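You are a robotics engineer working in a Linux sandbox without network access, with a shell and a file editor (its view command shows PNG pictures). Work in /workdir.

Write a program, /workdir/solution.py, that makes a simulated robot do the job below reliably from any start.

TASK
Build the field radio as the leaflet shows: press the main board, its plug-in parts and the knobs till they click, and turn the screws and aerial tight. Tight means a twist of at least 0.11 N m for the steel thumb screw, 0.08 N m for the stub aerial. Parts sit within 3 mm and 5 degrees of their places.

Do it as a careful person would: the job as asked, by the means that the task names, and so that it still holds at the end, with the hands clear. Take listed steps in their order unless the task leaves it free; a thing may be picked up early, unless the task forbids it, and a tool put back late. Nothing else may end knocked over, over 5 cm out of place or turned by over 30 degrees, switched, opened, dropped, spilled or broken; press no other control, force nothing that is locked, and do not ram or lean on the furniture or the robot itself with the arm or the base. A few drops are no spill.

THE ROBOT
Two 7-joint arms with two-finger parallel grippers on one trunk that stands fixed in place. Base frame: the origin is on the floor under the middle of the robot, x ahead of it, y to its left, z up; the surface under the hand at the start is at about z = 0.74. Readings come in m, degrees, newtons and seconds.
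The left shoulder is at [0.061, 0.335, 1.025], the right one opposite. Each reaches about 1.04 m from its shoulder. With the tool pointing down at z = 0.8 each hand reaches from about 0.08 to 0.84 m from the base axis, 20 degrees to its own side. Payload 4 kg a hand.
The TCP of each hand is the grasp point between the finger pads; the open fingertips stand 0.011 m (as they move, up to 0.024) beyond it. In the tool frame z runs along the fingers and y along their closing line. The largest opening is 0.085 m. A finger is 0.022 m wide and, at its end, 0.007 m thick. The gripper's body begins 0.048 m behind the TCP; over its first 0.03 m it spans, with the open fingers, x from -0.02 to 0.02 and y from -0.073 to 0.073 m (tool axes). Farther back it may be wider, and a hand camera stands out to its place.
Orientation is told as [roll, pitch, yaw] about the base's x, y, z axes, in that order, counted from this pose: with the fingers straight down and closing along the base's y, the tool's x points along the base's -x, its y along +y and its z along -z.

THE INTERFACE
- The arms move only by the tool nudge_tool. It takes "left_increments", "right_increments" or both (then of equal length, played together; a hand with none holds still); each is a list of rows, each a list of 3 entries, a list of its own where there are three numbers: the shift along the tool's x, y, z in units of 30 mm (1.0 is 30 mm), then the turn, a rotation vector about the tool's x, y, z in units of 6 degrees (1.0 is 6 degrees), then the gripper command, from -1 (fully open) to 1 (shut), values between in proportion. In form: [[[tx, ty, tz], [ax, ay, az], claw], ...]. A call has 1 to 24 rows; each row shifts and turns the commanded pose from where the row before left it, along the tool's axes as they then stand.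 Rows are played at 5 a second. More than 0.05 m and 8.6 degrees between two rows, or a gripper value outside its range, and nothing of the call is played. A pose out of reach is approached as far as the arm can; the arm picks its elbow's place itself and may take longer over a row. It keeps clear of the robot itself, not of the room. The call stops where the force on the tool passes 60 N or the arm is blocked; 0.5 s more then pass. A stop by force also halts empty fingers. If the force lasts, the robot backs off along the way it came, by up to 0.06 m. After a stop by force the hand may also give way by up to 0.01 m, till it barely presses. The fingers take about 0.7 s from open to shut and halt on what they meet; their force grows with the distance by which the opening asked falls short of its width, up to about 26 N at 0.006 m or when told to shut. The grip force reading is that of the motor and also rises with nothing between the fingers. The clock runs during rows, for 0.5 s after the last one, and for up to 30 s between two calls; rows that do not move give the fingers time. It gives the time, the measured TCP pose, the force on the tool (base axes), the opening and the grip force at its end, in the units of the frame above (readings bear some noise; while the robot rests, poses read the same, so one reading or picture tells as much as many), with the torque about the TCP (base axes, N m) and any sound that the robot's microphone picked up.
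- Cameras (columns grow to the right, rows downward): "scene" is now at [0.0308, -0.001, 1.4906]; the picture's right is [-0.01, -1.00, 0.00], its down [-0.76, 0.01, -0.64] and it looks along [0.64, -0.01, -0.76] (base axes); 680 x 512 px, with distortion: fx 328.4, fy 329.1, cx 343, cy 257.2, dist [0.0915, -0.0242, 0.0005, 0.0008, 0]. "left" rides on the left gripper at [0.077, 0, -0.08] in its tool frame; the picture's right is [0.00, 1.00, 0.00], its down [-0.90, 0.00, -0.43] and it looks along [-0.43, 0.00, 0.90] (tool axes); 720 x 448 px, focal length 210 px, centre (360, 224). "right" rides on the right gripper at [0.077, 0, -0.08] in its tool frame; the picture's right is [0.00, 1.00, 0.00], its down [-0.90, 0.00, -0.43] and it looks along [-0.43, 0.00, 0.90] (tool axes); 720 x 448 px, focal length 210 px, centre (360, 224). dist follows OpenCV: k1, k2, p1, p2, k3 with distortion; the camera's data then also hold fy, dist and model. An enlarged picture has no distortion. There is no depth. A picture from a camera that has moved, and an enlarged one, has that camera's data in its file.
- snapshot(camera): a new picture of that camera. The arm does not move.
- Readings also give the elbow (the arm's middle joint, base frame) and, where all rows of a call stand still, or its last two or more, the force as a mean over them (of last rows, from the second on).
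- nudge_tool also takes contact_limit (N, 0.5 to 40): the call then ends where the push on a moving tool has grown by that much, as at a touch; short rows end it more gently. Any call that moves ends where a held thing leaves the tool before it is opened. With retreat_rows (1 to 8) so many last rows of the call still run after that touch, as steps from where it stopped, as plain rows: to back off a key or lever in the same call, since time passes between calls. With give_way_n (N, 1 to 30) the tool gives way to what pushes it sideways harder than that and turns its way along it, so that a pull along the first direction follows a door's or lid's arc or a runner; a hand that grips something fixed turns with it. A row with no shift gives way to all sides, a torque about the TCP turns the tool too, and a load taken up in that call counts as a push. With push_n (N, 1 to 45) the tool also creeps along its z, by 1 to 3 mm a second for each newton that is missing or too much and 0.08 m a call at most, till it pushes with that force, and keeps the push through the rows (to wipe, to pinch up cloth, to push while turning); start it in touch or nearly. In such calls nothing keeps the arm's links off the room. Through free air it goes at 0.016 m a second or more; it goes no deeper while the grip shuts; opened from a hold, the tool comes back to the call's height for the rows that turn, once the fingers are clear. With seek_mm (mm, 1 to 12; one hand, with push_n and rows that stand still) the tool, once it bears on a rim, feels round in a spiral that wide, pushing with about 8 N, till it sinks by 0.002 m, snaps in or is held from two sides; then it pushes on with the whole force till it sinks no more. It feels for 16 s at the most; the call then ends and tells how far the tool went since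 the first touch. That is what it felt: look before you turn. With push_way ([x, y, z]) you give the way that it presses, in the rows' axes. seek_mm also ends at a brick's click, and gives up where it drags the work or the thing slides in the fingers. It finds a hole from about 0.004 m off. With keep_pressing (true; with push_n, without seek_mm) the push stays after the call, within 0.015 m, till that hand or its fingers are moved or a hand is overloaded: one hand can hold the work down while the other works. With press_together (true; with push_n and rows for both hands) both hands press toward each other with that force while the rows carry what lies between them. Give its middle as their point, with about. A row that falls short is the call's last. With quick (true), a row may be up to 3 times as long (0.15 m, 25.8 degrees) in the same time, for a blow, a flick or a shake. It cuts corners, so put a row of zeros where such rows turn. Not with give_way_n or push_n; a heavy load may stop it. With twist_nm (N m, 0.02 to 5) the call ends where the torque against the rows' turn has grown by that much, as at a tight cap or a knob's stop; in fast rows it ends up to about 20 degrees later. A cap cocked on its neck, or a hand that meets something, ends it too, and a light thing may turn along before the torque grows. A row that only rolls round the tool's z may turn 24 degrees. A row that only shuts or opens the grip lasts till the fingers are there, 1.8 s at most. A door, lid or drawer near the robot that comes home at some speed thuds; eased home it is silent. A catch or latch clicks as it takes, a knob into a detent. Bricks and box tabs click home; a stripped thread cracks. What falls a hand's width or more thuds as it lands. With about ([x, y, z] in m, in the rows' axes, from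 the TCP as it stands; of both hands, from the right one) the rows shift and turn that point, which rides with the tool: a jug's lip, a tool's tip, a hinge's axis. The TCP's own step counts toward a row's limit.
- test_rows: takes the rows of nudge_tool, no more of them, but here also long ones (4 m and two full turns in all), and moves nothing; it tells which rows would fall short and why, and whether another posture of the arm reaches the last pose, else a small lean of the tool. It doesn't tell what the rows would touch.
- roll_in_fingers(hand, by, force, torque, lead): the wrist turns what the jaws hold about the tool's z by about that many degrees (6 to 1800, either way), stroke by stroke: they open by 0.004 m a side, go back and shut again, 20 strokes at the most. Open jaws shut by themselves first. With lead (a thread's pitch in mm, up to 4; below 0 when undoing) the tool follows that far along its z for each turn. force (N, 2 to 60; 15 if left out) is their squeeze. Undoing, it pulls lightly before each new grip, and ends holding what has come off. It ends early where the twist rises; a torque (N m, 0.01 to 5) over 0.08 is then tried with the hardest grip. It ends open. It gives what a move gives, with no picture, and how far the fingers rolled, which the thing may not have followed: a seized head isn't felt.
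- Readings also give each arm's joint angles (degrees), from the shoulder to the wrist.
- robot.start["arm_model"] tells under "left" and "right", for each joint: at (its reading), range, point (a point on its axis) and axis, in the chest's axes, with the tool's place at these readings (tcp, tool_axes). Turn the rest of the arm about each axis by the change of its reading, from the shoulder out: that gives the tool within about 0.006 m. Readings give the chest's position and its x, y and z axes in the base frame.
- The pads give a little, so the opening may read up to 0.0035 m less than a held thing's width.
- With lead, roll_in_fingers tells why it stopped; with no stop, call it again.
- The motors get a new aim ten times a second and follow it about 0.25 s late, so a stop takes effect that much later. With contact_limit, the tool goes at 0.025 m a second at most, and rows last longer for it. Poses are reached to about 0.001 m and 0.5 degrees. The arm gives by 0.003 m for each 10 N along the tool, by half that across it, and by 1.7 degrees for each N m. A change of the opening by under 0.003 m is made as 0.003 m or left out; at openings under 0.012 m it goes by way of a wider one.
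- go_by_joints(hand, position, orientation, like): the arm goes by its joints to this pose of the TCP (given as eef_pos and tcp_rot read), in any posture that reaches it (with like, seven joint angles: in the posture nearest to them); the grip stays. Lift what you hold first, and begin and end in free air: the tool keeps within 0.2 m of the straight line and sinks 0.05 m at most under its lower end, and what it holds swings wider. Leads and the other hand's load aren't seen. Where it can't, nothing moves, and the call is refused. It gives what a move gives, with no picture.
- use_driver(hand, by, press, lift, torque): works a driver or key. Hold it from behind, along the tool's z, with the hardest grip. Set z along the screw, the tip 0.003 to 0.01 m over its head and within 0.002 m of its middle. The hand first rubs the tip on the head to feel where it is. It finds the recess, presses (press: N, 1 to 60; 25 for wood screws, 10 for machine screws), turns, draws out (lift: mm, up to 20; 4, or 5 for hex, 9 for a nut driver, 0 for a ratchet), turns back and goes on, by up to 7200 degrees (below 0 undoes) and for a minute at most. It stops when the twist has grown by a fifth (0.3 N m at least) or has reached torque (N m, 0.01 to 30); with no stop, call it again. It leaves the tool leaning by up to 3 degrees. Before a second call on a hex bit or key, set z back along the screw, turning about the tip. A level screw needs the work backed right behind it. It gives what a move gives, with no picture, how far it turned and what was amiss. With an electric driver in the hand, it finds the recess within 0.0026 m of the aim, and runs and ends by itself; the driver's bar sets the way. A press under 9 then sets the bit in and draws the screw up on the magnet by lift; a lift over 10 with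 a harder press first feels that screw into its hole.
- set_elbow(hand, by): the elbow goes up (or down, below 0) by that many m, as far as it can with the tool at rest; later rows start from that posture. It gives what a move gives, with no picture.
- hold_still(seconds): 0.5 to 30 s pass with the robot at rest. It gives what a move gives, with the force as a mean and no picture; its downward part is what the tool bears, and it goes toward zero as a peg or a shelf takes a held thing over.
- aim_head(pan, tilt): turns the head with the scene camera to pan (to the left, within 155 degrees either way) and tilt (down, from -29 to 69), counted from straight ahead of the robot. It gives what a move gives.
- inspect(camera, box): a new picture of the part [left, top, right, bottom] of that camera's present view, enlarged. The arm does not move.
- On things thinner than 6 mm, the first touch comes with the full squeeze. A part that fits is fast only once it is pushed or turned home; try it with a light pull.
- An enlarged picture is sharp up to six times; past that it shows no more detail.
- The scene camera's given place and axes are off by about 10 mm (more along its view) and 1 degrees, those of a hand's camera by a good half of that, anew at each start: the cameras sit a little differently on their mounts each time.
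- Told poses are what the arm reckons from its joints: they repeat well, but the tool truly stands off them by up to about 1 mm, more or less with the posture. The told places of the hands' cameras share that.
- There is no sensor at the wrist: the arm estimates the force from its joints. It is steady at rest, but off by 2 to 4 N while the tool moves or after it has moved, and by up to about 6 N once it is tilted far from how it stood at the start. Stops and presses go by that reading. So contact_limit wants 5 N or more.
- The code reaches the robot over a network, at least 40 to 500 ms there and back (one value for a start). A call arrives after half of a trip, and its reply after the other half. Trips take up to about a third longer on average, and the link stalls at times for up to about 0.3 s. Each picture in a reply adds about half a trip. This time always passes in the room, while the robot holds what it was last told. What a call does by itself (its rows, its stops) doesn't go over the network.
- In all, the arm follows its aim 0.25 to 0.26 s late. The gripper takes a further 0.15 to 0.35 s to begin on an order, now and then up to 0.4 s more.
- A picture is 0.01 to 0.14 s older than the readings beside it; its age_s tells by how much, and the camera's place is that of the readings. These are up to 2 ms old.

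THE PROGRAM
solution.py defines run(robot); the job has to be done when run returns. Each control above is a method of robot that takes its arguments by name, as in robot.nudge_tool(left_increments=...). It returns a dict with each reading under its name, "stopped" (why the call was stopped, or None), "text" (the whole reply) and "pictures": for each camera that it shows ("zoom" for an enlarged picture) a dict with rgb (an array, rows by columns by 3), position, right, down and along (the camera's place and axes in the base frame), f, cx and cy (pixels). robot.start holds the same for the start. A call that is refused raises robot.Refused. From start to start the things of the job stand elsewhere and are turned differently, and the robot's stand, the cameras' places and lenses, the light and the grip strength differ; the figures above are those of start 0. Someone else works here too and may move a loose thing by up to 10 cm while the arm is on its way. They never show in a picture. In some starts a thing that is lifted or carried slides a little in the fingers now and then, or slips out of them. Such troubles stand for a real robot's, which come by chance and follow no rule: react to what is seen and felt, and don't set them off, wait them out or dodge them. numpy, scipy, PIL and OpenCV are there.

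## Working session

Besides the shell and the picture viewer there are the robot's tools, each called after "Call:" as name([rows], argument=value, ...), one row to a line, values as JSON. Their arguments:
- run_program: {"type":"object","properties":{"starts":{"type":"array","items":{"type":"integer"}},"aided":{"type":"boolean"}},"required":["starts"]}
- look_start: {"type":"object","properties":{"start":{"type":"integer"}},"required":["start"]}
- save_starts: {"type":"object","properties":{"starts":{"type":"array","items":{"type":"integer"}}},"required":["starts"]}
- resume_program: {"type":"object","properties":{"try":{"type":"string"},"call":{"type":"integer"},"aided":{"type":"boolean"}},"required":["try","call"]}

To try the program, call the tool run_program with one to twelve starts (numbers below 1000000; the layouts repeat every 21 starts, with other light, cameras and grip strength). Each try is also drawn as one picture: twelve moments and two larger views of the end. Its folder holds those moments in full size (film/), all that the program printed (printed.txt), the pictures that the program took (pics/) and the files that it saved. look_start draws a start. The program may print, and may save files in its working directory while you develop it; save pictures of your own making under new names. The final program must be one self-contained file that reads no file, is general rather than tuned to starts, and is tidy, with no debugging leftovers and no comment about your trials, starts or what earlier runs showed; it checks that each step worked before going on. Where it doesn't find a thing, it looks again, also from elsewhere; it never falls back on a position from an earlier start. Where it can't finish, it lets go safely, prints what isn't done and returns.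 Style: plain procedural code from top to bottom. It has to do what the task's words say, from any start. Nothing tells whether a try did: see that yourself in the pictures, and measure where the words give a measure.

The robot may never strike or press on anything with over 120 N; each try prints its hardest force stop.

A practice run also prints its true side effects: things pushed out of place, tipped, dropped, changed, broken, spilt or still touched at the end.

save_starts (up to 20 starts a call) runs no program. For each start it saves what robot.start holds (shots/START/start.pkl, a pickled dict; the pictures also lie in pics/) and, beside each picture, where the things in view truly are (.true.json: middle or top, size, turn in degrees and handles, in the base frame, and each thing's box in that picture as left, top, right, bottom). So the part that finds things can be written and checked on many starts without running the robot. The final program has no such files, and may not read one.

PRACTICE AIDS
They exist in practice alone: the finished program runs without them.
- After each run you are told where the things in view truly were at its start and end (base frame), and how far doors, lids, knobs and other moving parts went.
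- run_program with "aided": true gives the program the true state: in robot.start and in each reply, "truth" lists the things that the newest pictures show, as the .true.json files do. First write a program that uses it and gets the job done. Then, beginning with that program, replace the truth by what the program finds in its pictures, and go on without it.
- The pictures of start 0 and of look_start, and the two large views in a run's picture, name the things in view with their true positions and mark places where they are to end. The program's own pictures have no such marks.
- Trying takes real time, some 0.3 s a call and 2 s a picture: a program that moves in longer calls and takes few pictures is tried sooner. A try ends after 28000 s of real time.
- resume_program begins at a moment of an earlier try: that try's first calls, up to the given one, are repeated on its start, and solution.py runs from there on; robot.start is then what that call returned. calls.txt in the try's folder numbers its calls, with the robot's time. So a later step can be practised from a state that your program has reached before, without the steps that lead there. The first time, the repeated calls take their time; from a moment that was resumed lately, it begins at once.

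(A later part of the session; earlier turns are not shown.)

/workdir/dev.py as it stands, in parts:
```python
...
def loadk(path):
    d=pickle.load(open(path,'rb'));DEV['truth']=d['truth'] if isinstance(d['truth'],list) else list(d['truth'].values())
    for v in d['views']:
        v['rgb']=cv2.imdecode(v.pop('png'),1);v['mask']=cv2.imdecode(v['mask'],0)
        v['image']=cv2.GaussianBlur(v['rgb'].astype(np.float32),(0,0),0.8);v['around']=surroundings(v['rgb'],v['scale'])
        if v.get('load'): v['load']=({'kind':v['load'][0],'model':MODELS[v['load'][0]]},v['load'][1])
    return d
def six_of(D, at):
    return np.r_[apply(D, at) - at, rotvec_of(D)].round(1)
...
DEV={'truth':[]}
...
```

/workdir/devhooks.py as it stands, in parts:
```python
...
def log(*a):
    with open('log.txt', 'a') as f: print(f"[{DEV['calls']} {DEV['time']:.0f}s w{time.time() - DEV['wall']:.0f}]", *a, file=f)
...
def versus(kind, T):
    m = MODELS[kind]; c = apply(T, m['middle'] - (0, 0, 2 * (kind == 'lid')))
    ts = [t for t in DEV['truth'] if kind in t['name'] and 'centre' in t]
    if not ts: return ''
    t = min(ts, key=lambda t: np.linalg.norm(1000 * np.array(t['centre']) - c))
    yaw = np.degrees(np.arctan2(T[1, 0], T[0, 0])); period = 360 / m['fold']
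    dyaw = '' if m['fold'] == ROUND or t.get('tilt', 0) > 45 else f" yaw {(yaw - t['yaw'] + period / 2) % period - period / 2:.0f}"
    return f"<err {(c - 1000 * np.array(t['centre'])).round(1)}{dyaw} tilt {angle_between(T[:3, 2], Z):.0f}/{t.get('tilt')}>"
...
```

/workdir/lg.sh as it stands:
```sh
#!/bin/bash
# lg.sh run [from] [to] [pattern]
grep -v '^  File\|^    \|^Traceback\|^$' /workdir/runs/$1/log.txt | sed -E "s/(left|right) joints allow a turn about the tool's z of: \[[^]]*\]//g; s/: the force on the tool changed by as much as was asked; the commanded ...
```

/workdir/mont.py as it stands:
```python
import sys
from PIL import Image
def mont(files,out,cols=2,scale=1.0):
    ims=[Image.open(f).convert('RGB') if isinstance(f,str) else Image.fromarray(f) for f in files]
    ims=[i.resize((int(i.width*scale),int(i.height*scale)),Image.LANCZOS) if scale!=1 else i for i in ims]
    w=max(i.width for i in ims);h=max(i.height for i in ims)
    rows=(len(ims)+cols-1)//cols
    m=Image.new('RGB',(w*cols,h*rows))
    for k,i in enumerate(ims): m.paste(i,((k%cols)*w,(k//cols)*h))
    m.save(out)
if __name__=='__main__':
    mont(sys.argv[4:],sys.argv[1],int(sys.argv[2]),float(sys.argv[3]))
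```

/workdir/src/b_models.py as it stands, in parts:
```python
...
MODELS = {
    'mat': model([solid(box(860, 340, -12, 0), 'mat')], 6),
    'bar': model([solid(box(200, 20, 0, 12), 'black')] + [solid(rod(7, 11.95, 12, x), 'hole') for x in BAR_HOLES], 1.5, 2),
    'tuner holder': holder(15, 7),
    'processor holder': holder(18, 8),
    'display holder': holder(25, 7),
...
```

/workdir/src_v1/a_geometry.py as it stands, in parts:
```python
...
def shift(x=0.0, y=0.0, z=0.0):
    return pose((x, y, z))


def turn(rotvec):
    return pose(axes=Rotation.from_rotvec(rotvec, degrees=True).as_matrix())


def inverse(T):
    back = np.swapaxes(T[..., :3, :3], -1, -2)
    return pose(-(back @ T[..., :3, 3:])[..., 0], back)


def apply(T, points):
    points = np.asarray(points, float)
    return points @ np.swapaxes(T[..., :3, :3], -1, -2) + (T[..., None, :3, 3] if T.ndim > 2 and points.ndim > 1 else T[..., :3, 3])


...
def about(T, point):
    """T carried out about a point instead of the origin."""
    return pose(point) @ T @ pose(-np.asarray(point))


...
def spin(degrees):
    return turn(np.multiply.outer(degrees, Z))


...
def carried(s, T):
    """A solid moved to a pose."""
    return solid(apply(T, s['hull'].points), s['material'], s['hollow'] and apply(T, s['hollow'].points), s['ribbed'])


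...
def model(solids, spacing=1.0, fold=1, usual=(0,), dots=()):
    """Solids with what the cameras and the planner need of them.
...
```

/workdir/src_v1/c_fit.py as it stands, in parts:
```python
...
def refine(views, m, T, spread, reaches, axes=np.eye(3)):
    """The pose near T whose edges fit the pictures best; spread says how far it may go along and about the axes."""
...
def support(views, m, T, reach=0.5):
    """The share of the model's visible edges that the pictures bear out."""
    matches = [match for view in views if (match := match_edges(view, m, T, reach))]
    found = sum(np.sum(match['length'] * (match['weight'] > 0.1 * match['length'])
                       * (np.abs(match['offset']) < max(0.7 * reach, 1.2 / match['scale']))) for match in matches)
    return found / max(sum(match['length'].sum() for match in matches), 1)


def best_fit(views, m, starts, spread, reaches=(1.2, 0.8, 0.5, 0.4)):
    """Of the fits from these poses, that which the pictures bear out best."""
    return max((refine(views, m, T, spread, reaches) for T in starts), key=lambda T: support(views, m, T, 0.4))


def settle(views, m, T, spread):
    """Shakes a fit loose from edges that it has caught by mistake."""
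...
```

```bash
cd /workdir && cat devhooks.py; ls runs | tail -8; ls runs/028_start2118 runs/028_start2118/k | head -100; grep -n "def loadk" -A25 *.py | head -60
```

```text
# DEV HOOKS
import pickle, os, time, zlib, traceback
np.set_printoptions(precision=2, suppress=True, linewidth=250)
DEV = {'calls': 0, 'n': 0, 'time': 0, 'truth': [], 'cpu': time.process_time(), 'wall': time.time()}
START = int(os.getcwd().split('start')[-1].split('_')[0]) if 'start' in os.getcwd() else -1
def log(*a):
    with open('log.txt', 'a') as f: print(f"[{DEV['calls']} {DEV['time']:.0f}s w{time.time() - DEV['wall']:.0f}]", *a, file=f)
def six_of(D, at):
    return np.r_[apply(D, at) - at, rotvec_of(D)].round(1)
def keep(tag, views, **data):
    DEV['n'] += 1
    os.makedirs('k', exist_ok=True)
    vs = [{**{a: b for a, b in v.items() if a not in ('image', 'rgb', 'colours', 'around', 'mask', 'load', 'screens')}, 'png': cv2.imencode('.jpg', v['rgb'], [cv2.IMWRITE_JPEG_QUALITY, 98, cv2.IMWRITE_JPEG_SAMPLING_FACTOR, cv2.IMWRITE_JPEG_SAMPLING_FACTOR_444])[1],
           'mask': cv2.imencode('.png', v['mask'])[1], 'load': v['load'] and (v['load'][0]['kind'], v['load'][1])} for v in views]
    pickle.dump(dict(views=vs, truth=DEV['truth'], **data), open(f"k/{DEV['calls']:04d}_{tag}_{data.get('kind', '')}.pkl", 'wb'))
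def trace(job, name, arguments, reply):
    DEV['calls'] += 1
    DEV['time'] = reply.get('time', DEV['time'])
    if reply.get('pictures') and 'truth' in reply: DEV['truth'] = reply['truth']
    options = {k: v for k, v in arguments.items() if not k.endswith('increments') and k != 'push_way'}
    with open('texts.txt', 'a') as f: print(DEV['calls'], name, options, reply['text'], file=f)
    if name in ('inspect', 'snapshot'): return
    if name == 'test_rows':
        if 'every row' not in reply['text']: log('test_rows', reply['text'][:300].replace('\n', ' '))
        return
    extra = [l for l in reply['text'].split('\n') if not re.match(r'(time|left_|right_|chest|head pan|truth|left joints|right joints)', l)]
    if (options and list(options) != ['contact_limit']) or (reply['stopped'] and 'as much as was asked' not in reply['text']) or 'heard' in reply['text']:
        hand = arguments.get('hand') or ('left' if 'left_increments' in arguments else 'right')
        log(' ', name, options, hand, (1000 * np.array(reply[hand + '_eef_pos'])).round(1), 'F', np.array(reply[hand + '_contact_force']), 'w', round(1000 * reply[hand + '_gripper_width'], 1), '|', ' '.join(extra)[:400])
def versus(kind, T):
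    m = MODELS[kind]; c = apply(T, m['middle'] - (0, 0, 2 * (kind == 'lid')))
    ts = [t for t in DEV['truth'] if kind in t['name'] and 'centre' in t]
    if not ts: return ''
    t = min(ts, key=lambda t: np.linalg.norm(1000 * np.array(t['centre']) - c))
    yaw = np.degrees(np.arctan2(T[1, 0], T[0, 0])); period = 360 / m['fold']
    dyaw = '' if m['fold'] == ROUND or t.get('tilt', 0) > 45 else f" yaw {(yaw - t['yaw'] + period / 2) % period - period / 2:.0f}"
    return f"<err {(c - 1000 * np.array(t['centre'])).round(1)}{dyaw} tilt {angle_between(T[:3, 2], Z):.0f}/{t.get('tilt')}>"
def state_of(job):
    things = [{k: v for k, v in t.items() if k not in ('model', 'imprint')} for t in job['things']]
    held = {h: v and ([t is v[0] for t in job['things']].index(True), v[1]) for h, v in job['held'].items()}
    big = ('ground', 'bench', 'bare mat')
    state = {k: v for k, v in job.items() if k not in ('robot', 'things', 'padded relief', 'held', 'dbg', 'radio', 'at work') + big}
    state['now'] = {k: v for k, v in job['now'].items() if k not in ('pictures', 'text')}
    return state, things, held, DEV['calls'], zlib.compress(pickle.dumps({k: job[k] for k in big}), 1)
def checkpoint(job, tag=''):
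    os.makedirs('ck', exist_ok=True)
    pickle.dump(state_of(job), open(f"ck/{DEV['calls']:04d}.pkl", 'wb'))
    log('==', tag, 'cpu', round(time.process_time() - DEV['cpu']))
def revive(state):
    job, things, held, DEV['calls'], blob = state
    job.update(pickle.loads(zlib.decompress(blob)))
    job.update(things=[{**new_thing(t['kind'], t['pose']), **t} for t in things])
    job['held'] = {h: v and (job['things'][v[0]], v[1]) for h, v in held.items()}
    job['at work'] = None
    for k, v in {'click': False, 'vain searches': 0, 'spoilt': []}.items(): job.setdefault(k, v)
    for lens in job['lens'].values(): lens.setdefault('told mount', MOUNT)
    update_radio(job)
    return job
def restore(robot, path):
    job = revive(pickle.load(open(path, 'rb')))
    job['robot'] = robot
    return job
027_start2116
027_start2118
027_start2119
027_start2123
028_start20
028_start2118
028_start2120
028_start2139
runs/028_start2118:
calls.txt
ck
film
film.png
k
log.txt
pics
printed.txt
solution.py
texts.txt

runs/028_start2118/k:
0000_find_case_.pkl
0012_calibrate_.pkl
0057_calibrate_.pkl
0070_survey_.pkl
0078_close_board.pkl
0084_held_board.pkl
0087_held_board.pkl
0088_followed_radio.pkl
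0090_held_board.pkl
0091_followed_radio.pkl
0096_followed_radio.pkl
0101_close_processor.pkl
0107_held_processor.pkl
0110_held_processor.pkl
0111_followed_radio.pkl
0113_held_processor.pkl
0114_followed_radio.pkl
0121_followed_radio.pkl
0133_close_tuner.pkl
0139_held_tuner.pkl
0142_held_tuner.pkl
0153_close_tuner.pkl
0159_held_tuner.pkl
0177_search_tuner.pkl
0185_close_tuner.pkl
0192_held_tuner.pkl
0195_held_tuner.pkl
0206_close_tuner.pkl
0212_held_tuner.pkl
0215_held_tuner.pkl
0226_close_tuner.pkl
0232_held_tuner.pkl
0236_held_tuner.pkl
0237_followed_radio.pkl
0239_held_tuner.pkl
0240_followed_radio.pkl
0248_followed_radio.pkl
0259_close_display.pkl
0265_held_display.pkl
0268_held_display.pkl
0279_close_display.pkl
0285_held_display.pkl
0288_held_display.pkl
0289_followed_radio.pkl
0291_held_display.pkl
0292_followed_radio.pkl
0300_followed_radio.pkl
0309_close_crystal.pkl
0315_held_crystal.pkl
0318_held_crystal.pkl
0329_close_crystal.pkl
0335_held_crystal.pkl
0339_held_crystal.pkl
0340_followed_radio.pkl
0342_held_crystal.pkl
0343_followed_radio.pkl
0347_held_crystal.pkl
0348_followed_radio.pkl
0350_held_crystal.pkl
0351_followed_radio.pkl
0358_followed_radio.pkl
0367_close_crystal.pkl
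0372_close_crystal.pkl
0378_held_crystal.pkl
0381_held_crystal.pkl
0386_held_crystal.pkl
0391_held_crystal.pkl
0400_close_crystal.pkl
0416_search_crystal.pkl
0421_close_crystal.pkl
0429_close_crystal.pkl
0447_search_crystal.pkl
0497_search_crystal.pkl
0505_close_crystal.pkl
0528_search_crystal.pkl
0580_search_crystal.pkl
0586_close_crystal.pkl
0604_search_crystal.pkl
0654_search_crystal.pkl
0662_close_crystal.pkl
0682_search_crystal.pkl
0687_close_crystal.pkl
0692_close_crystal.pkl
0708_search_crystal.pkl
0713_close_crystal.pkl
0729_search_crystal.pkl
0734_close_crystal.pkl
dev.py:98:def loadk(path):
dev.py-99-    d=pickle.load(open(path,'rb'));DEV['truth']=d['truth'] if isinstance(d['truth'],list) else list(d['truth'].values())
dev.py-100-    for v in d['views']:
dev.py-101-        v['rgb']=cv2.imdecode(v.pop('png'),1);v['mask']=cv2.imdecode(v['mask'],0)
dev.py-102-        v['image']=cv2.GaussianBlur(v['rgb'].astype(np.float32),(0,0),0.8);v['around']=surroundings(v['rgb'],v['scale'])
dev.py-103-        if v.get('load'): v['load']=({'kind':v['load'][0],'model':MODELS[v['load'][0]]},v['load'][1])
dev.py-104-    return d
dev.py-105-def six_of(D, at):
dev.py-106-    return np.r_[apply(D, at) - at, rotvec_of(D)].round(1)
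dev.py-107-def save(name,ims,cols=2):
dev.py-108-    h=max(i.shape[0] for i in ims);w=max(i.shape[1] for i in ims);rows=-(-len(ims)//cols)
dev.py-109-    out=np.zeros((h*rows,w*cols,3),np.uint8)
dev.py-110-    for n,i in enumerate(ims): out[n//cols*h:n//cols*h+i.shape[0],n%cols*w:n%cols*w+i.shape[1]]=i
dev.py-111-    cv2.imwrite(f'/workdir/v/{name}.png',out[...,::-1])
dev.py-112-def label(im,text,y=14):
dev.py-113-    im=np.ascontiguousarray(im);cv2.putText(im,text,(3,y),0,0.42,(0,0,0),3);cv2.putText(im,text,(3,y),0,0.42,(255,255,0),1);return im
dev.py-114-def shade(v,im):
dev.py-115-    im=im.copy();im[v['mask']>0]=im[v['mask']>0]*0.6+np.array([60,0,0]);return im
dev.py-116-DEV={'truth':[]}
dev.py-117-_h=open('/workdir/devhooks.py').read()
dev.py-118-import zlib
dev.py-119-for _n in ('versus','state_of','revive'): exec(re.search(r'^def '+_n+r'\(.*?(?=^def )',_h,re.S|re.M).group(0))
dev.py-120-def checkpoint(*a): pass
dev.py-121-def restore(path): return revive(pickle.load(open(path,'rb')))
dev.py-122-def relief_image(job):
dev.py-123-    r=relief_of(job);im=cv2.applyColorMap(np.uint8((r-735).clip(0,63)*4),cv2.COLORMAP_TURBO)[...,::-1]
```

```bash
cd /workdir && export OMP_NUM_THREADS=1 OPENBLAS_NUM_THREADS=1 && sed -n 1,30p dev.py && W=250 ./lg.sh 028_start2118 286 400 "radio|FELT|FEED|PRESSED|TROUBLE|pick|close|sits|==" && cat > t100.py <<'EOF'
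from dev import *
import sys,glob
for p in sys.argv[1:]:
    d=loadk(p);views=d['views']
    parts=d['parts'];closed=any(k=='lid' for k,_ in parts)
    m=model([carried(s,seat) for k,seat in parts if not closed or k in ('case','lid','screw','knob','aerial') for s in MODELS[k]['solids']],2)
    T=d['before'];fit=d['T']
    import time;t=time.time()
    free=(3,3,3,3,3,3)
    tips=[about(turn(3*apply(spin(w),X)),T[:3,3]) @ shift(z=2) @ T for w in range(0,360,45)]
    F=settle(views,m,best_fit(views,m,[refine(views,m,S,free,(3,2,1.5)) for S in [T,*tips]],free),free)
    tr=[t for t in DEV['truth'] if 'case' in t['name']]
    print(p[-30:],round(support(views,m,fit),2),round(support(views,m,F),2),six_of(F@inverse(T),T[:3,3]),versus('case',F),round(time.time()-t,1))
EOF
python t100.py runs/028_start2118/k/0{292,300,340,343,348,351,358}_followed_radio.pkl
```

```text
import glob,pickle,numpy as np,cv2
np.set_printoptions(precision=2,suppress=True,linewidth=170)
def keep(*a,**k): pass
def log(*a): print(*a)
for _f in sorted(glob.glob('/workdir/src/[a-h]_*.py')): exec(compile(open(_f).read(),_f,'exec'))
from mont import mont
def mkview(p,D=np.eye(4)):
    A=np.stack([p['right'],p['down'],p['along']],1);u,_,vt=np.linalg.svd(A)
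    told=pose(np.array(p['position'])*1000,u@vt)
    return dict(told=told,pose=told@D,f=p['f'],centre=np.array([p['cx'],p['cy']])+OFF,rgb=p['rgb'],image=cv2.GaussianBlur(p['rgb'].astype(np.float32),(0,0),0.8),hand=p.get('hand'))
OFF=-0.5
def overlay(view,items,k=1,crop=None):
    im=cv2.resize(view['rgb'],None,fx=k,fy=k,interpolation=cv2.INTER_CUBIC)
    allp=[]
    for n,(m,T) in enumerate(items):
        i=visible_edges(m,apply(inverse(T),view['pose'][:3,3]))
        uv=(project(view,apply(T,m['edges'][i,0]))+0.5)*k-0.5; allp.append(uv)
        for u,v in uv:
            if abs(u)<1e4 and abs(v)<1e4: cv2.circle(im,(int(round(u*4)),int(round(v*4))),3,[(255,0,255),(0,255,0),(255,255,0),(0,255,255)][n%4],-1,cv2.LINE_AA,2)
    if crop:
        c=(allp[0].min(0)+allp[0].max(0))/2
        im=cv2.getRectSubPix(im,(crop,crop),(float(np.clip(round(c[0]),0,im.shape[1]-1))+0.5*(crop%2==0),float(np.clip(round(c[1]),0,im.shape[0]-1))+0.5*(crop%2==0)))
    return im
def dims(obs,m,reaches=(0.8,0.5),label=None):
    """obs: list of (view,T,others). prints per-solid corrections"""
    for k,s in enumerate(m['solids']):
        for part in ('hull','hollow'):
            if s[part] is None: continue
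            pts=s[part].points;lo,hi=pts.min(0),pts.max(0);c=(lo+hi)/2;sz=np.maximum(hi-lo,1e-3)
            own=(m['edge_owner']==k)
[289 554s w965] radio 0.73 [ 0.2 0.5 -1.1 0.1 -0. -0. ] at [705.8 220. 751.7]
[292 557s w976] radio 0.73 [-0. 0.2 -0.8 0.3 -0.1 0.1] at [705.8 220.2 752. ]
[292 557s w976] == lined up display cpu 162
[293 563s w986] FEED display short 6.1 rim 7 lean 0.0 off [ 0.4 -0.2]
[295 572s w1014] PRESSED display True short 0.3
[297 576s w1021] == display cpu 162
[300 579s w1026] radio 0.73 [-0.1 -0.9 -0.9 -0.2 -0. 0.3] at [705.7 219.3 751.9]
[303 588s w1040] FELT display True -0.9 <err [-0.3 -0.6 -0.1] yaw 0 tilt 0/1>
[304 589s w1044] == crystal cpu 164
[309 600s w1066] close crystal 1.4 moved [ 0.4 -0. 0.5] <err [0.3 0.1 0.6] tilt 90/90>
[313 614s w1081] pick crystal left short 0.1 width 21 20.7 lean 0.0 spare 14 off [-0. 0. -0.2 -0.4 0.2 -0.2]
[315 616s w1086] == crystal cpu 177
[322 633s w1110] == crystal cpu 181
[329 642s w1122] close crystal 1.44 moved [-1.2 0. -0.2] <err [-0.8 -0.2 0. ] tilt 90/90>
[333 651s w1128] pick crystal left short -0.7 width 21 21.1 lean 60.0 spare 14 off [-0.3 -0.3 0.1 0.1 0. 0.1]
[335 653s w1131] == crystal cpu 184
[340 662s w1147] radio 0.34 [ 2.8 0.6 0.5 0.1 0.1 -0.3] at [708.5 219.8 753.3]
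[343 666s w1158] radio 0.36 [ 0.4 2.7 -0. -0.1 -0.2 -0.1] at [708.9 222.6 752.7]
[343 666s w1158] == lined up crystal cpu 191
[344 673s w1165] FEED crystal short 10.0 rim 7 lean 30.0 off [-0.2 -0.8]
[345 675s w1168] == crystal cpu 191
[348 676s w1175] radio 0.33 [-0.6 -0.8 -0.5 -0. -0.1 0.1] at [708.3 221.8 752.3]
[351 680s w1184] radio 0.35 [-0.1 0.5 -0.3 -0. -0.3 0. ] at [708.2 222.2 752.5]
[351 680s w1185] == lined up crystal cpu 197
[352 686s w1191] FEED crystal short 5.4 rim 7 lean 30.0 off [ 0.3 -1.3]
[353 689s w1197] PRESSED crystal True short 3.8
[355 692s w1202] == crystal cpu 198
[358 696s w1208] radio 0.37 [-0.4 -1.5 0. 0.3 0.2 0.6] at [707.8 220.7 752.8]
[361 705s w1218] FELT crystal True 3.0 <err [-1.2 0.7 -4.3] yaw 1 tilt 0/4>
[362 707s w1221] TROUBLE the crystal is not in its place
[362 707s w1221] == crystal cpu 200
[367 713s w1229] close crystal 0.96 moved [ 2.9 -0.4 5.4] <err [1.7 0.3 1.1] yaw -0 tilt 44/4>
[372 724s w1242] close crystal 0.95 moved [-0.1 1.4 -0.3] <err [1.6 1.7 0.8] yaw 4 tilt 39/4>
[376 736s w1254] pick crystal left short 1.4 width 13 14.0 lean 20.0 spare 7 off [ 0.3 0.8 -1.2 -0.1 0. 0.1]
[378 739s w1259] == crystal cpu 211
[383 751s w1283] TROUBLE the crystal could not be put down there
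[388 760s w1302] TROUBLE the crystal could not be put down there
[388 760s w1302] == crystal cpu 215
[395 773s w1333] == crystal cpu 218
[400 779s w1342] close crystal 0.69 moved [-6.5 7. 5.3] <err [ -6. -3.5 -15.4] yaw 7 tilt 31/8>
[400 779s w1342] TROUBLE the crystal is not where it was
[400 779s w1342] == crystal cpu 221
2118/k/0292_followed_radio.pkl 0.73 0.72 [ 0.   0.2 -0.7  0.4 -0.3  0. ]  3.9
2118/k/0300_followed_radio.pkl 0.73 0.71 [-0.1 -1.  -0.6 -0.6  0.3  0.1]  2.6
2118/k/0340_followed_radio.pkl 0.34 0.34 [ 1.9  0.8  2.5 -0.7  0.6  0. ]  2.4
2118/k/0343_followed_radio.pkl 0.36 0.71 [ 1.9 -0.1  3.5 -0.2 -4.4 -0.1]  6.9
2118/k/0348_followed_radio.pkl 0.32 0.76 [ 0.9 -1.9  3.  -0.  -4.2  0.1]  2.4
2118/k/0351_followed_radio.pkl 0.36 0.71 [ 1.6 -1.3  3.3 -0.1 -4.3  0. ]  4.9
2118/k/0358_followed_radio.pkl 0.37 0.67 [ 1.6 -2.5  3.4 -0.5 -3.6  0. ]  2.8
```

```bash
cd /workdir && export OMP_NUM_THREADS=1 OPENBLAS_NUM_THREADS=1 && grep -E "\] (radio|bar) 0\.[0-4]" runs/02[0-8]*/log.txt runs/01[5-9]*/log.txt | sed -E 's/ [0-9]+s w[0-9]+//' | cut -c1-130 | head -70; grep -cE "\] (radio|bar) 0\." runs/02[0-8]*/log.txt | tr '\n' ' '
```

```text
runs/020_start24/log.txt:[542] radio 0.49 [0.1 0.9 0.8 0.4 0.2 0.6] at [703.6 121.1 752.1]
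runs/020_start24/log.txt:[712] radio 0.49 [ 0.6  0.3  0.4  0.  -0.1  0.1] at [705.1 121.1 751.7]
runs/020_start27/log.txt:[164] radio 0.28 [-2.3  0.2  1.2  0.   0.1  0.9] at [702.7 170.  752.8]
runs/020_start27/log.txt:[167] radio 0.27 [-0.1 -0.   1.4  0.   0.1 -0.1] at [702.7 169.9 753. ]
runs/020_start27/log.txt:[191] radio 0.23 [ 0.2  2.3  1.1  0.2 -0.   0.3] at [702.9 172.2 752.7]
runs/020_start27/log.txt:[194] radio 0.23 [ 0.9  0.2  2.4  0.4 -0.1  0. ] at [703.6 170.1 753.9]
runs/020_start27/log.txt:[217] radio 0.26 [0.8 1.2 2.3 0.1 0.  0.4] at [703.4 171.1 753.8]
runs/020_start27/log.txt:[220] radio 0.24 [ 0.4 -0.1  3.1  0.2  0.1 -0.3] at [703.8 171.  754.7]
runs/020_start27/log.txt:[227] radio 0.23 [ 0.1 -0.5 -0.2 -0.   0.   0.3] at [703.5 170.5 751.4]
runs/020_start27/log.txt:[230] radio 0.2 [ 0.6 -0.6  1.9  0.   0.1  0.5] at [704.  170.5 753.5]
runs/020_start27/log.txt:[235] radio 0.24 [ 0.1  1.4 -0.1  0.   0.   0.2] at [703.6 172.5 751.5]
runs/020_start27/log.txt:[238] radio 0.21 [-0.   3.3  0.6  0.2 -0.1 -0.2] at [703.4 174.4 752.2]
runs/020_start27/log.txt:[261] radio 0.26 [0.1 0.1 2.4 0.2 0.  0. ] at [703.6 171.2 754. ]
runs/020_start27/log.txt:[264] radio 0.24 [ 0.3 -0.   3.1  0.3  0.1 -0.4] at [703.9 171.1 754.6]
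runs/020_start27/log.txt:[269] radio 0.27 [-0.  -0.3  2.4  0.1  0.   0.1] at [703.5 170.8 753.9]
runs/020_start27/log.txt:[272] radio 0.25 [ 2.   1.3  0.4  0.2 -0.   0.3] at [705.6 172.1 752. ]
runs/020_start27/log.txt:[299] radio 0.27 [-1.2  0.4 -0.3  0.2 -0.  -0.8] at [704.4 172.5 751.3]
runs/020_start27/log.txt:[302] radio 0.28 [-0.1 -0.1  0.9  0.1  0.  -1.2] at [704.2 172.5 752.4]
runs/020_start27/log.txt:[450] radio 0.31 [-0.4  0.2 -1.6  0.  -0.   1.1] at [703.8 172.7 750. ]
runs/020_start27/log.txt:[453] radio 0.26 [ 0.1 -0.  -1.2  0.1 -0.   0.1] at [703.9 172.7 750.4]
runs/020_start27/log.txt:[478] radio 0.31 [ 0.1 -0.3 -0.8  0.  -0.1  0. ] at [704.  172.4 750.8]
runs/020_start27/log.txt:[481] radio 0.26 [ 0.   0.  -0.6  0.  -0.   0. ] at [704.1 172.4 751. ]
runs/020_start27/log.txt:[486] radio 0.29 [ 0.1 -0.2 -0.4  0.  -0.   0. ] at [704.1 172.2 751.2]
runs/020_start27/log.txt:[489] radio 0.25 [-0.2  0.2 -1.5  0.2 -0.1 -0. ] at [703.9 172.4 750. ]
runs/020_start27/log.txt:[515] radio 0.25 [ 1.2 -1.6 -0.1  0.1 -0.  -0.1] at [705.2 170.8 751.4]
runs/020_start27/log.txt:[518] radio 0.25 [ 0.3 -0.  -0.   0.2 -0.1  0.7] at [705.5 170.8 751.6]
runs/020_start27/log.txt:[541] radio 0.25 [ 0.1  0.3 -1.7  0.1 -0.   0. ] at [705.6 171.1 749.9]
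runs/020_start27/log.txt:[544] radio 0.26 [ 0.   0.1 -0.1  0.1  0.  -0. ] at [705.6 171.2 751.5]
runs/020_start27/log.txt:[571] radio 0.25 [ 0.1  0.1 -0.1  0.1 -0.   0. ] at [705.6 171.2 751.5]
runs/020_start27/log.txt:[574] radio 0.25 [ 0.3  0.8  0.3  0.1 -0.1  0. ] at [705.9 171.9 751.9]
runs/020_start27/log.txt:[598] radio 0.24 [-0.1  0.9  1.9  0.1  0.1 -0.2] at [705.8 172.9 753.4]
runs/020_start27/log.txt:[601] radio 0.24 [-0.3 -0.7  2.8  0.2  0.2 -0.8] at [705.5 171.3 754.4]
runs/020_start27/log.txt:[608] radio 0.32 [ 0.9  3.2  1.9  0.1 -0.1 -0.2] at [706.8 175.2 753.5]
runs/020_start27/log.txt:[611] radio 0.28 [-0.1  0.4  1.7  0.5 -0.  -0.7] at [706.7 175.6 753.3]
runs/020_start35/log.txt:[532] radio 0.49 [-0.1  0.8  1.5 -0.   0.1 -0.1] at [705.4 119.9 752.9]
runs/020_start36/log.txt:[1014] radio 0.49 [ 0.5  2.4  0.4  0.5 -0.   0.1] at [705.   22.6 752.8]
runs/020_start40/log.txt:[467] radio 0.47 [-0.2  0.2  0.4  0.   0.1  0.5] at [705.5 119.5 752.2]
runs/023_start22/log.txt:[489] radio 0.48 [ 1.3  0.4  0.8  0.1 -0.  -0.4] at [706.   21.  752.8]
runs/023_start26/log.txt:[654] radio 0.46 [ 0.5  0.4  0.3 -0.1  0.  -0. ] at [706.2 119.6 753.3]
runs/023_start30/log.txt:[685] radio 0.49 [ 0.3  0.5 -0.5 -0.5  0.1  0.3] at [706.3  20.  752.3]
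runs/023_start30/log.txt:[857] radio 0.46 [ 0.6  0.5  1.4 -0.1  0.1  0.1] at [706.3  20.1 754.2]
runs/023_start37/log.txt:[511] radio 0.48 [ 0.3  0.3  0.4  0.3  0.1 -0.4] at [705.1 121.5 752.1]
runs/023_start60/log.txt:[791] radio 0.47 [ 0.5  0.3 -0.7  0.1  0.  -0.1] at [705.7 220.2 752. ]
runs/025_start44/log.txt:[583] radio 0.48 [-2.9 -0.4 -1.1  0.  -0.  -0.1] at [703.3 120.4 750.7]
runs/025_start50/log.txt:[677] radio 0.46 [ 0.2  0.6  0.4 -0.2 -0.1  0.1] at [703.7  69.8 752.2]
runs/025_start52/log.txt:[600] radio 0.48 [ 1.1 -0.8 -0.5  0.3  0.1 -0. ] at [704.1 221.4 752.2]
runs/025_start53/log.txt:[960] radio 0.49 [ 0.  -0.1 -0.2  0.2 -0.2  0.1] at [704.3 219.4 752. ]
runs/025_start54/log.txt:[615] radio 0.48 [ 0.5 -0.4  0.4 -0.2  0.5  0. ] at [705.3  69.1 752.4]
runs/025_start54/log.txt:[688] radio 0.47 [ 0.1  0.6  0.1  0.3 -0.1  0. ] at [705.5  70.2 752.2]
runs/028_start2118/log.txt:[340] radio 0.34 [ 2.8  0.6  0.5  0.1  0.1 -0.3] at [708.5 219.8 753.3]
runs/028_start2118/log.txt:[343] radio 0.36 [ 0.4  2.7 -0.  -0.1 -0.2 -0.1] at [708.9 222.6 752.7]
runs/028_start2118/log.txt:[348] radio 0.33 [-0.6 -0.8 -0.5 -0.  -0.1  0.1] at [708.3 221.8 752.3]
runs/028_start2118/log.txt:[351] radio 0.35 [-0.1  0.5 -0.3 -0.  -0.3  0. ] at [708.2 222.2 752.5]
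runs/028_start2118/log.txt:[358] radio 0.37 [-0.4 -1.5  0.   0.3  0.2  0.6] at [707.8 220.7 752.8]
runs/028_start2120/log.txt:[419] radio 0.43 [ 0.1  1.6  0.3  0.2 -0.2 -0.1] at [706.1 121.5 752.3]
runs/028_start2120/log.txt:[612] radio 0.29 [ 0.3  0.7  1.4 -0.2 -0.   0.2] at [705.9 118.9 753.4]
runs/019_start28/log.txt:[445] radio 0.47 [ 0.4  0.7  0.6 -0.4 -0.   0.2] at [706.5  69.4 754. ]
runs/019_start33/log.txt:[771] radio 0.49 [ 0.2  1.4 -0.3 -0.3 -0.  -0.3] at [704.2  70.1 751.3]
runs/020_start24/log.txt:59 runs/020_start27/log.txt:40 runs/020_start28/log.txt:42 runs/020_start35/log.txt:61 runs/020_start36/log.txt:63 runs/020_start37/log.txt:0 runs/020_start38/log.txt:66 runs/020_start40/log.txt:59 runs/021_start28/log.txt:0 runs/022_start28/log.txt:0 runs/023_start22/log.txt:57 runs/023_start26/log.txt:57 runs/023_start27/log.txt:59 runs/023_start28/log.txt:59 runs/023_start30/log.txt:67 runs/023_start34/log.txt:60 runs/023_start37/log.txt:57 runs/023_start60/log.txt:61 runs/025_start42/log.txt:59 runs/025_start44/log.txt:61 runs/025_start46/log.txt:63 runs/025_start50/log.txt:62 runs/025_start52/log.txt:59 runs/025_start53/log.txt:59 runs/025_start54/log.txt:59 runs/025_start56/log.txt:58 runs/028_start20/log.txt:59 runs/028_start2118/log.txt:17 runs/028_start2120/log.txt:59 runs/028_start2139/log.txt:6 
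```

```bash
cd /workdir && export OMP_NUM_THREADS=1 OPENBLAS_NUM_THREADS=1 && ls runs/020_start27/k 2>/dev/null | grep -c followed; python - <<'EOF' > /tmp/low.txt
import re,glob,os
for f in sorted(glob.glob('runs/02[0-8]*/log.txt')):
    for l in open(f):
        m=re.match(r'\[(\d+) .*\] radio (0\.\d+)',l)
        if m and float(m.group(2))<0.5:
            p=f"{os.path.dirname(f)}/k/{int(m.group(1)):04d}_followed_radio.pkl"
            if os.path.exists(p) and '2118' not in p: print(p)
EOF
wc -l /tmp/low.txt; sed -i 's/p\[-30:\]/p[5:-19]/' t100.py; (python t100.py $(sed -n '1~2p' /tmp/low.txt) > /tmp/o1.txt 2>&1 &) ; python t100.py $(sed -n '2~2p' /tmp/low.txt) > /tmp/o2.txt 2>&1; sleep 8; sort /tmp/o1.txt /tmp/o2.txt
```

```text
40
51 /tmp/low.txt
020_start24/k/0542 0.48 0.55 [ 0.6  0.1  1.9 -0.9  0.3  0.2]  2.1
020_start24/k/0712 0.48 0.5 [ 1.2 -2.1  4.1 -1.5 -0.8 -0. ]  2.4
020_start27/k/0164 0.28 0.36 [-0.5 -0.7  4.2  1.1  0.5  0.8]  2.2
020_start27/k/0167 0.27 0.37 [ 2.9 -1.1  4.8 -0.4 -3.   0.5]  5.6
020_start27/k/0191 0.25 0.3 [ 0.5  1.5  0.4  2.5  3.4 -0.3]  2.6
020_start27/k/0194 0.23 0.28 [ 0.9  0.9  1.8  2.3 -1.3 -0.4]  3.8
020_start27/k/0217 0.26 0.31 [ 0.7  2.8  1.8  2.1 -1.9 -0.6]  2.6
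020_start27/k/0220 0.24 0.3 [ 0.   2.   0.9  2.7  1.9 -0.6]  5.3
020_start27/k/0227 0.24 0.34 [ 0.1  0.1 -1.4  4.1 -0.4 -0.8]  2.2
020_start27/k/0230 0.21 0.31 [ 0.5 -0.2  1.7  1.9  0.7 -0.9]  3.8
020_start27/k/0235 0.24 0.37 [ 0.7 -1.1  2.4  0.9 -0.3 -0.7]  2.9
020_start27/k/0238 0.21 0.29 [ 0.5 -1.   2.9  0.9  0.8 -0.9]  3.9
020_start27/k/0261 0.27 0.3 [-0.4  2.   1.1  2.3  4.8 -0.7]  2.8
020_start27/k/0264 0.24 0.29 [-0.1  1.6  1.6  1.5  4.2 -0.4]  5.1
020_start27/k/0269 0.27 0.3 [ 0.2  1.3  1.4  1.7  2.2 -0.4]  1.9
020_start27/k/0272 0.26 0.3 [-0.3  1.   1.7  2.3 -1.2 -1.1]  5.1
020_start27/k/0299 0.28 0.42 [-0.1  0.4  3.7  2.7 -0.1 -1.2]  2.1
020_start27/k/0302 0.29 0.42 [ 1.  -0.1  3.8  2.7 -0.3 -0.4]  5.9
020_start27/k/0450 0.32 0.38 [ 0.4 -0.6  3.7  2.6  0.4  0.7]  2.1
020_start27/k/0453 0.27 0.37 [ 0.9 -1.   4.1  2.7  0.4 -0.5]  4.2
020_start27/k/0478 0.31 0.39 [ 0.8 -1.   4.   2.2  0.4 -0.4]  2.1
020_start27/k/0481 0.27 0.38 [ 0.9 -2.2  4.8  2.7  0.4 -0.5]  5.7
020_start27/k/0486 0.3 0.39 [ 0.7 -0.8  3.9  2.7  0.5 -0.6]  2.1
020_start27/k/0489 0.26 0.37 [ 0.6 -0.7  4.2  2.8  0.4 -0.6]  4.4
020_start27/k/0515 0.26 0.42 [ 1.  -1.3  4.2  1.9  1.2 -0.3]  2.3
020_start27/k/0518 0.26 0.41 [-0.2  0.2  4.4  2.  -0.2 -0.5]  5.3
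020_start27/k/0541 0.24 0.43 [-0.5  0.4  3.8  2.1  1.  -1. ]  1.8
020_start27/k/0544 0.27 0.4 [-0.7 -0.1  3.6  2.3  1.2 -1.1]  3.9
020_start27/k/0571 0.26 0.41 [-0.5 -0.1  3.8  2.   1.1 -0.9]  1.9
020_start27/k/0574 0.26 0.4 [-0.6  1.1  4.   2.1  1.1 -1. ]  5.4
020_start27/k/0598 0.24 0.39 [-0.1 -2.7  3.8  2.6 -0.7 -1.2]  3.1
020_start27/k/0601 0.24 0.36 [-0.5 -1.9  4.5  2.2  0.9 -1.2]  4.5
020_start27/k/0608 0.32 0.33 [ 1.1  2.1  2.9 -0.6 -1.  -0.3]  3.4
020_start27/k/0611 0.29 0.37 [-1.6  2.7  2.9  1.2 -0.4 -0.5]  6.4
020_start35/k/0532 0.49 0.49 [-1.2  1.2 -0.9 -0.4  0.9  0.3]  2.7
020_start36/k/1014 0.49 0.56 [ 0.8 -1.8  3.8 -1.4 -0.3  0.2]  2.5
020_start40/k/0467 0.48 0.54 [-1.  -1.1  3.9 -0.8  0.9  0.5]  2.8
023_start22/k/0489 0.47 0.53 [ 0.1 -1.5  2.  -1.6  0.8 -0.1]  1.9
023_start26/k/0654 0.46 0.48 [ 1.6  0.6 -1.9 -0.4 -0.6 -0.2]  2.2
023_start30/k/0685 0.49 0.51 [ 1.1 -0.1  1.6 -0.3 -0.4  0.1]  2.8
023_start30/k/0857 0.46 0.52 [-1.1  1.1 -1.4 -0.5  1.3  0.6]  3.7
023_start37/k/0511 0.48 0.49 [-0.1  0.1 -1.  -1.2  0.6 -0.3]  2.8
023_start60/k/0791 0.46 0.56 [ 0.4 -1.7  2.8 -1.4 -0.1 -0.2]  3.4
025_start44/k/0583 0.48 0.59 [-1.8 -1.2  0.3 -0.7  0.8  0.3]  2.0
025_start50/k/0677 0.46 0.55 [ 0.3 -1.6  4.6 -1.2  1.1  0.6]  3.6
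025_start52/k/0600 0.48 0.5 [ 1.1 -0.4 -0.6  0.5  0.1 -0. ]  3.2
025_start53/k/0960 0.51 0.5 [ 0.1  0.  -0.1  0.2 -0.2  0.1]  5.8
025_start54/k/0615 0.48 0.55 [ 2.4 -1.3  4.9 -0.4 -0.3  0.2]  3.5
025_start54/k/0688 0.48 0.54 [ 0.   0.1 -1.1 -1.3  0.   0.1]  2.5
028_start2120/k/0419 0.42 0.44 [-0.7 -0.8  3.5 -0.6 -0.4 -0.1]  2.8
028_start2120/k/0612 0.28 0.6 [ 0.8 -0.6  2.2 -2.2 -0.4  0.1]  3.3
```

```bash
cd /workdir && W=230 ./lg.sh 028_start2120 590 660 "radio|FELT|FEED|PRESSED|TROUBLE|pick|close|sits|==|ROLLED|force"; echo; W=230 ./lg.sh 020_start27 100 200 "radio|FELT|FEED|PRESSED|TROUBLE|pick|close|sits|==|ROLLED|force"
```

```text
[592 1011s w1910] close screw 1.45 moved [-1.3 0.6 -0.5] <err [0.2 0.1 0.3] tilt 0/0>
[596 1020s w1920] pick screw left short 0.6 width 20 20.0 lean 10.0 spare 14 off [ 0.3 -0.1 -0.7 0.1 -0. 0.2]
[598 1021s w1925] == screw cpu 289
[602 1024s w1932] radio 0.64 [-1.1 -2. 0.8 0. -0.7 -0.1] at [705.6 118. 752.8]
[605 1027s w1941] radio 0.58 [ 0. 0.1 0.4 0.1 -0.8 -0. ] at [705.6 118.1 752.4]
[605 1027s w1941] == lined up screw cpu 295
[606 1032s w1950] FEED screw short 8.2 rim 8.7 lean 11.0 off [0.4 0.1]
[608 1044s w1998] PRESSED screw False short 4.2
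[609 1053s w2026] ROLLED screw axis off [2.3 3.3 2.3] lean 10.3
[612 1056s w2034] radio 0.29 [ 0.3 0.7 1.4 -0.2 -0. 0.2] at [705.9 118.9 753.4]
[612 1056s w2034] sits screw [0.17 0.13 0.74 0.36] [-0.2 0.3 5.1 -0.9 0.2 -0. ] <err [-0.2 -1. -3.7] tilt 0/0>
[612 1056s w2034] == knob cpu 297
[620 1072s w2055] close knob 1.23 moved [-0.2 0.6 -1. ] <err [-0.3 -0.6 0.3] tilt 0/0>
[624 1080s w2062] pick knob right short 0.4 width 22.3 21.6 lean 10.0 spare 14 off [ 0.8 0.2 -0.7 -0.1 0.1 0.1]
[626 1082s w2068] == knob cpu 301
[630 1086s w2078] radio 0.71 [ 0.2 1. -0.2 -0.3 0. -0.1] at [706.1 119.8 751.8]
[633 1088s w2085] radio 0.66 [-0.2 -0. 0.4 -0.2 -0. 0.2] at [705.9 119.8 752.4]
[633 1088s w2085] == lined up knob cpu 304
[634 1092s w2090] FEED knob short 0.5 rim 9.5 lean 10.0 off [0.1 0.3]
[635 1094s w2097] PRESSED knob True short -1.0
[638 1097s w2103] radio 0.72 [ 0.2 0. 0.1 -0.2 0.1 -0.2] at [706.2 119.8 752.1]
[638 1097s w2103] sits knob [0.92 0.3 0.09 0.09] [ 0.1 -0.1 0.1 0.6 0. 0.1] <err [0.1 0.1 0.3] tilt 0/0>
[638 1097s w2103] == knob cpu 305
[645 1110s w2115] close knob 1.3 moved [-0.2 -0.7 -0.1] <err [-0.4 -0.3 0.1] tilt 0/0>
[649 1117s w2120] pick knob left short 0.2 width 22.3 22.0 lean 0.0 spare 14 off [ 0.4 0.5 -0.1 -0.1 -0.1 -0.2]
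[651 1119s w2122] == knob cpu 308
[655 1122s w2129] radio 0.72 [-0.6 0.3 0.3 -0.2 -0.1 0.1] at [705.6 120.2 752.3]
[658 1124s w2135] radio 0.72 [ 0. -0.1 0.5 -0.2 -0.1 -0. ] at [705.6 120.1 752.5]
[658 1124s w2135] == lined up knob cpu 312
[659 1128s w2140] FEED knob short 0.5 rim 9.5 lean 0.0 off [-0.2 0. ]
[660 1130s w2147] PRESSED knob True short -4.5

[101 175s w521] close processor 1.32 moved [-0. 0.3 -1. ] <err [-0.3 0.3 0.1] yaw -0 tilt 0/0>
[105 186s w532] pick processor left short -0.1 width 40 40.0 lean 10.0 spare 14 off [-0.1 -0.5 -0.3 -0. -0.1 -0.3]
[107 188s w536] == processor cpu 105
[111 192s w545] radio 0.73 [-0.1 -0.2 0.8 0.1 0.1 -0. ] at [704.8 170.3 752.4]
[114 196s w554] radio 0.73 [ 0.1 0.1 0.4 0.4 -0.2 0.1] at [704.9 170.4 752. ]
[114 196s w554] == lined up processor cpu 109
[115 200s w565] FEED processor short 5.9 rim 7 lean 9.0 off [-0.1 0.4]
[117 209s w600] PRESSED processor True short -0.2
[119 213s w608] == processor cpu 109
[121 215s w612] radio 0.72 [ 0. 0. 0.7 0.3 -0.1 -0.1] at [705. 170.4 752.2]
[124 223s w628] FELT processor True -1.7 <err [-0. 0.3 -0.4] yaw -0 tilt 0/1>
[125 225s w632] == tuner cpu 110
[130 230s w645] close tuner 1.37 moved [ 1. 1.4 -3.5] <err [-0.3 0.6 -1.5] yaw 0 tilt 0/0>
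[135 244s w667] close tuner 1.32 moved [ 1. -2.1 0.1] <err [ 0.7 -1.5 -1.4] yaw 0 tilt 0/0>
[139 257s w684] pick tuner left short -0.6 width 14.7 19.2 lean 15.0 spare 14 off [-0.4 -0.2 0. -0.3 -0.3 -0.2]
[141 260s w689] TROUBLE the fingers missed the tuner
[141 260s w689] == tuner cpu 125
[145 263s w700] close tuner 1.4 moved [1.6 1.2 1.1] <err [ 0.3 0.7 -0.3] yaw 0 tilt 0/0>
[149 276s w717] pick tuner left short -0.8 width 14.7 15.6 lean 15.0 spare 14 off [-0.2 0.6 -0.1 -0.2 0.1 0.2]
[151 278s w721] == tuner cpu 132
[155 283s w732] radio 0.76 [-0.1 -0.5 0.5 0.1 0.5 0. ] at [704.9 169.9 752. ]
[158 286s w742] radio 0.65 [ 0.2 -0.1 0.9 -0.1 0. 0. ] at [705. 169.8 752.5]
[158 286s w742] == lined up tuner cpu 136
[159 291s w753] FEED tuner short 5.3 rim 7 lean 5.0 off [0.6 0.6]
[160 293s w762] PRESSED tuner False short 5.2
[161 294s w769] == tuner cpu 136
[164 296s w781] radio 0.28 [-2.3 0.2 1.2 0. 0.1 0.9] at [702.7 170. 752.8]
[167 300s w799] radio 0.27 [-0.1 -0. 1.4 0. 0.1 -0.1] at [702.7 169.9 753. ]
[167 300s w799] == lined up tuner cpu 144
[168 308s w821] FEED tuner short 10.7 rim 7 lean 5.0 off [-0.2 0.6]
[169 309s w826] == tuner cpu 144
[176 324s w866] == tuner cpu 148
[181 329s w879] close tuner 1.38 moved [-0.6 0.1 1.3] <err [-0.6 0.5 -0.3] yaw 1 tilt 0/0>
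[185 339s w890] pick tuner left short -0.2 width 30.0 30.0 lean 0.0 spare 14 off [ 0.9 -0.2 -0.2 0.1 0.2 -0.2]
[187 340s w894] == tuner cpu 151
[191 346s w911] radio 0.23 [ 0.2 2.3 1.1 0.2 -0. 0.3] at [702.9 172.2 752.7]
[194 350s w931] radio 0.23 [ 0.9 0.2 2.4 0.4 -0.1 0. ] at [703.6 170.1 753.9]
[194 350s w931] == lined up tuner cpu 158
[195 357s w951] FEED tuner short 11.7 rim 7 lean 0.0 off [-0. -0.5]
[196 359s w956] TROUBLE the tuner did not go in
```

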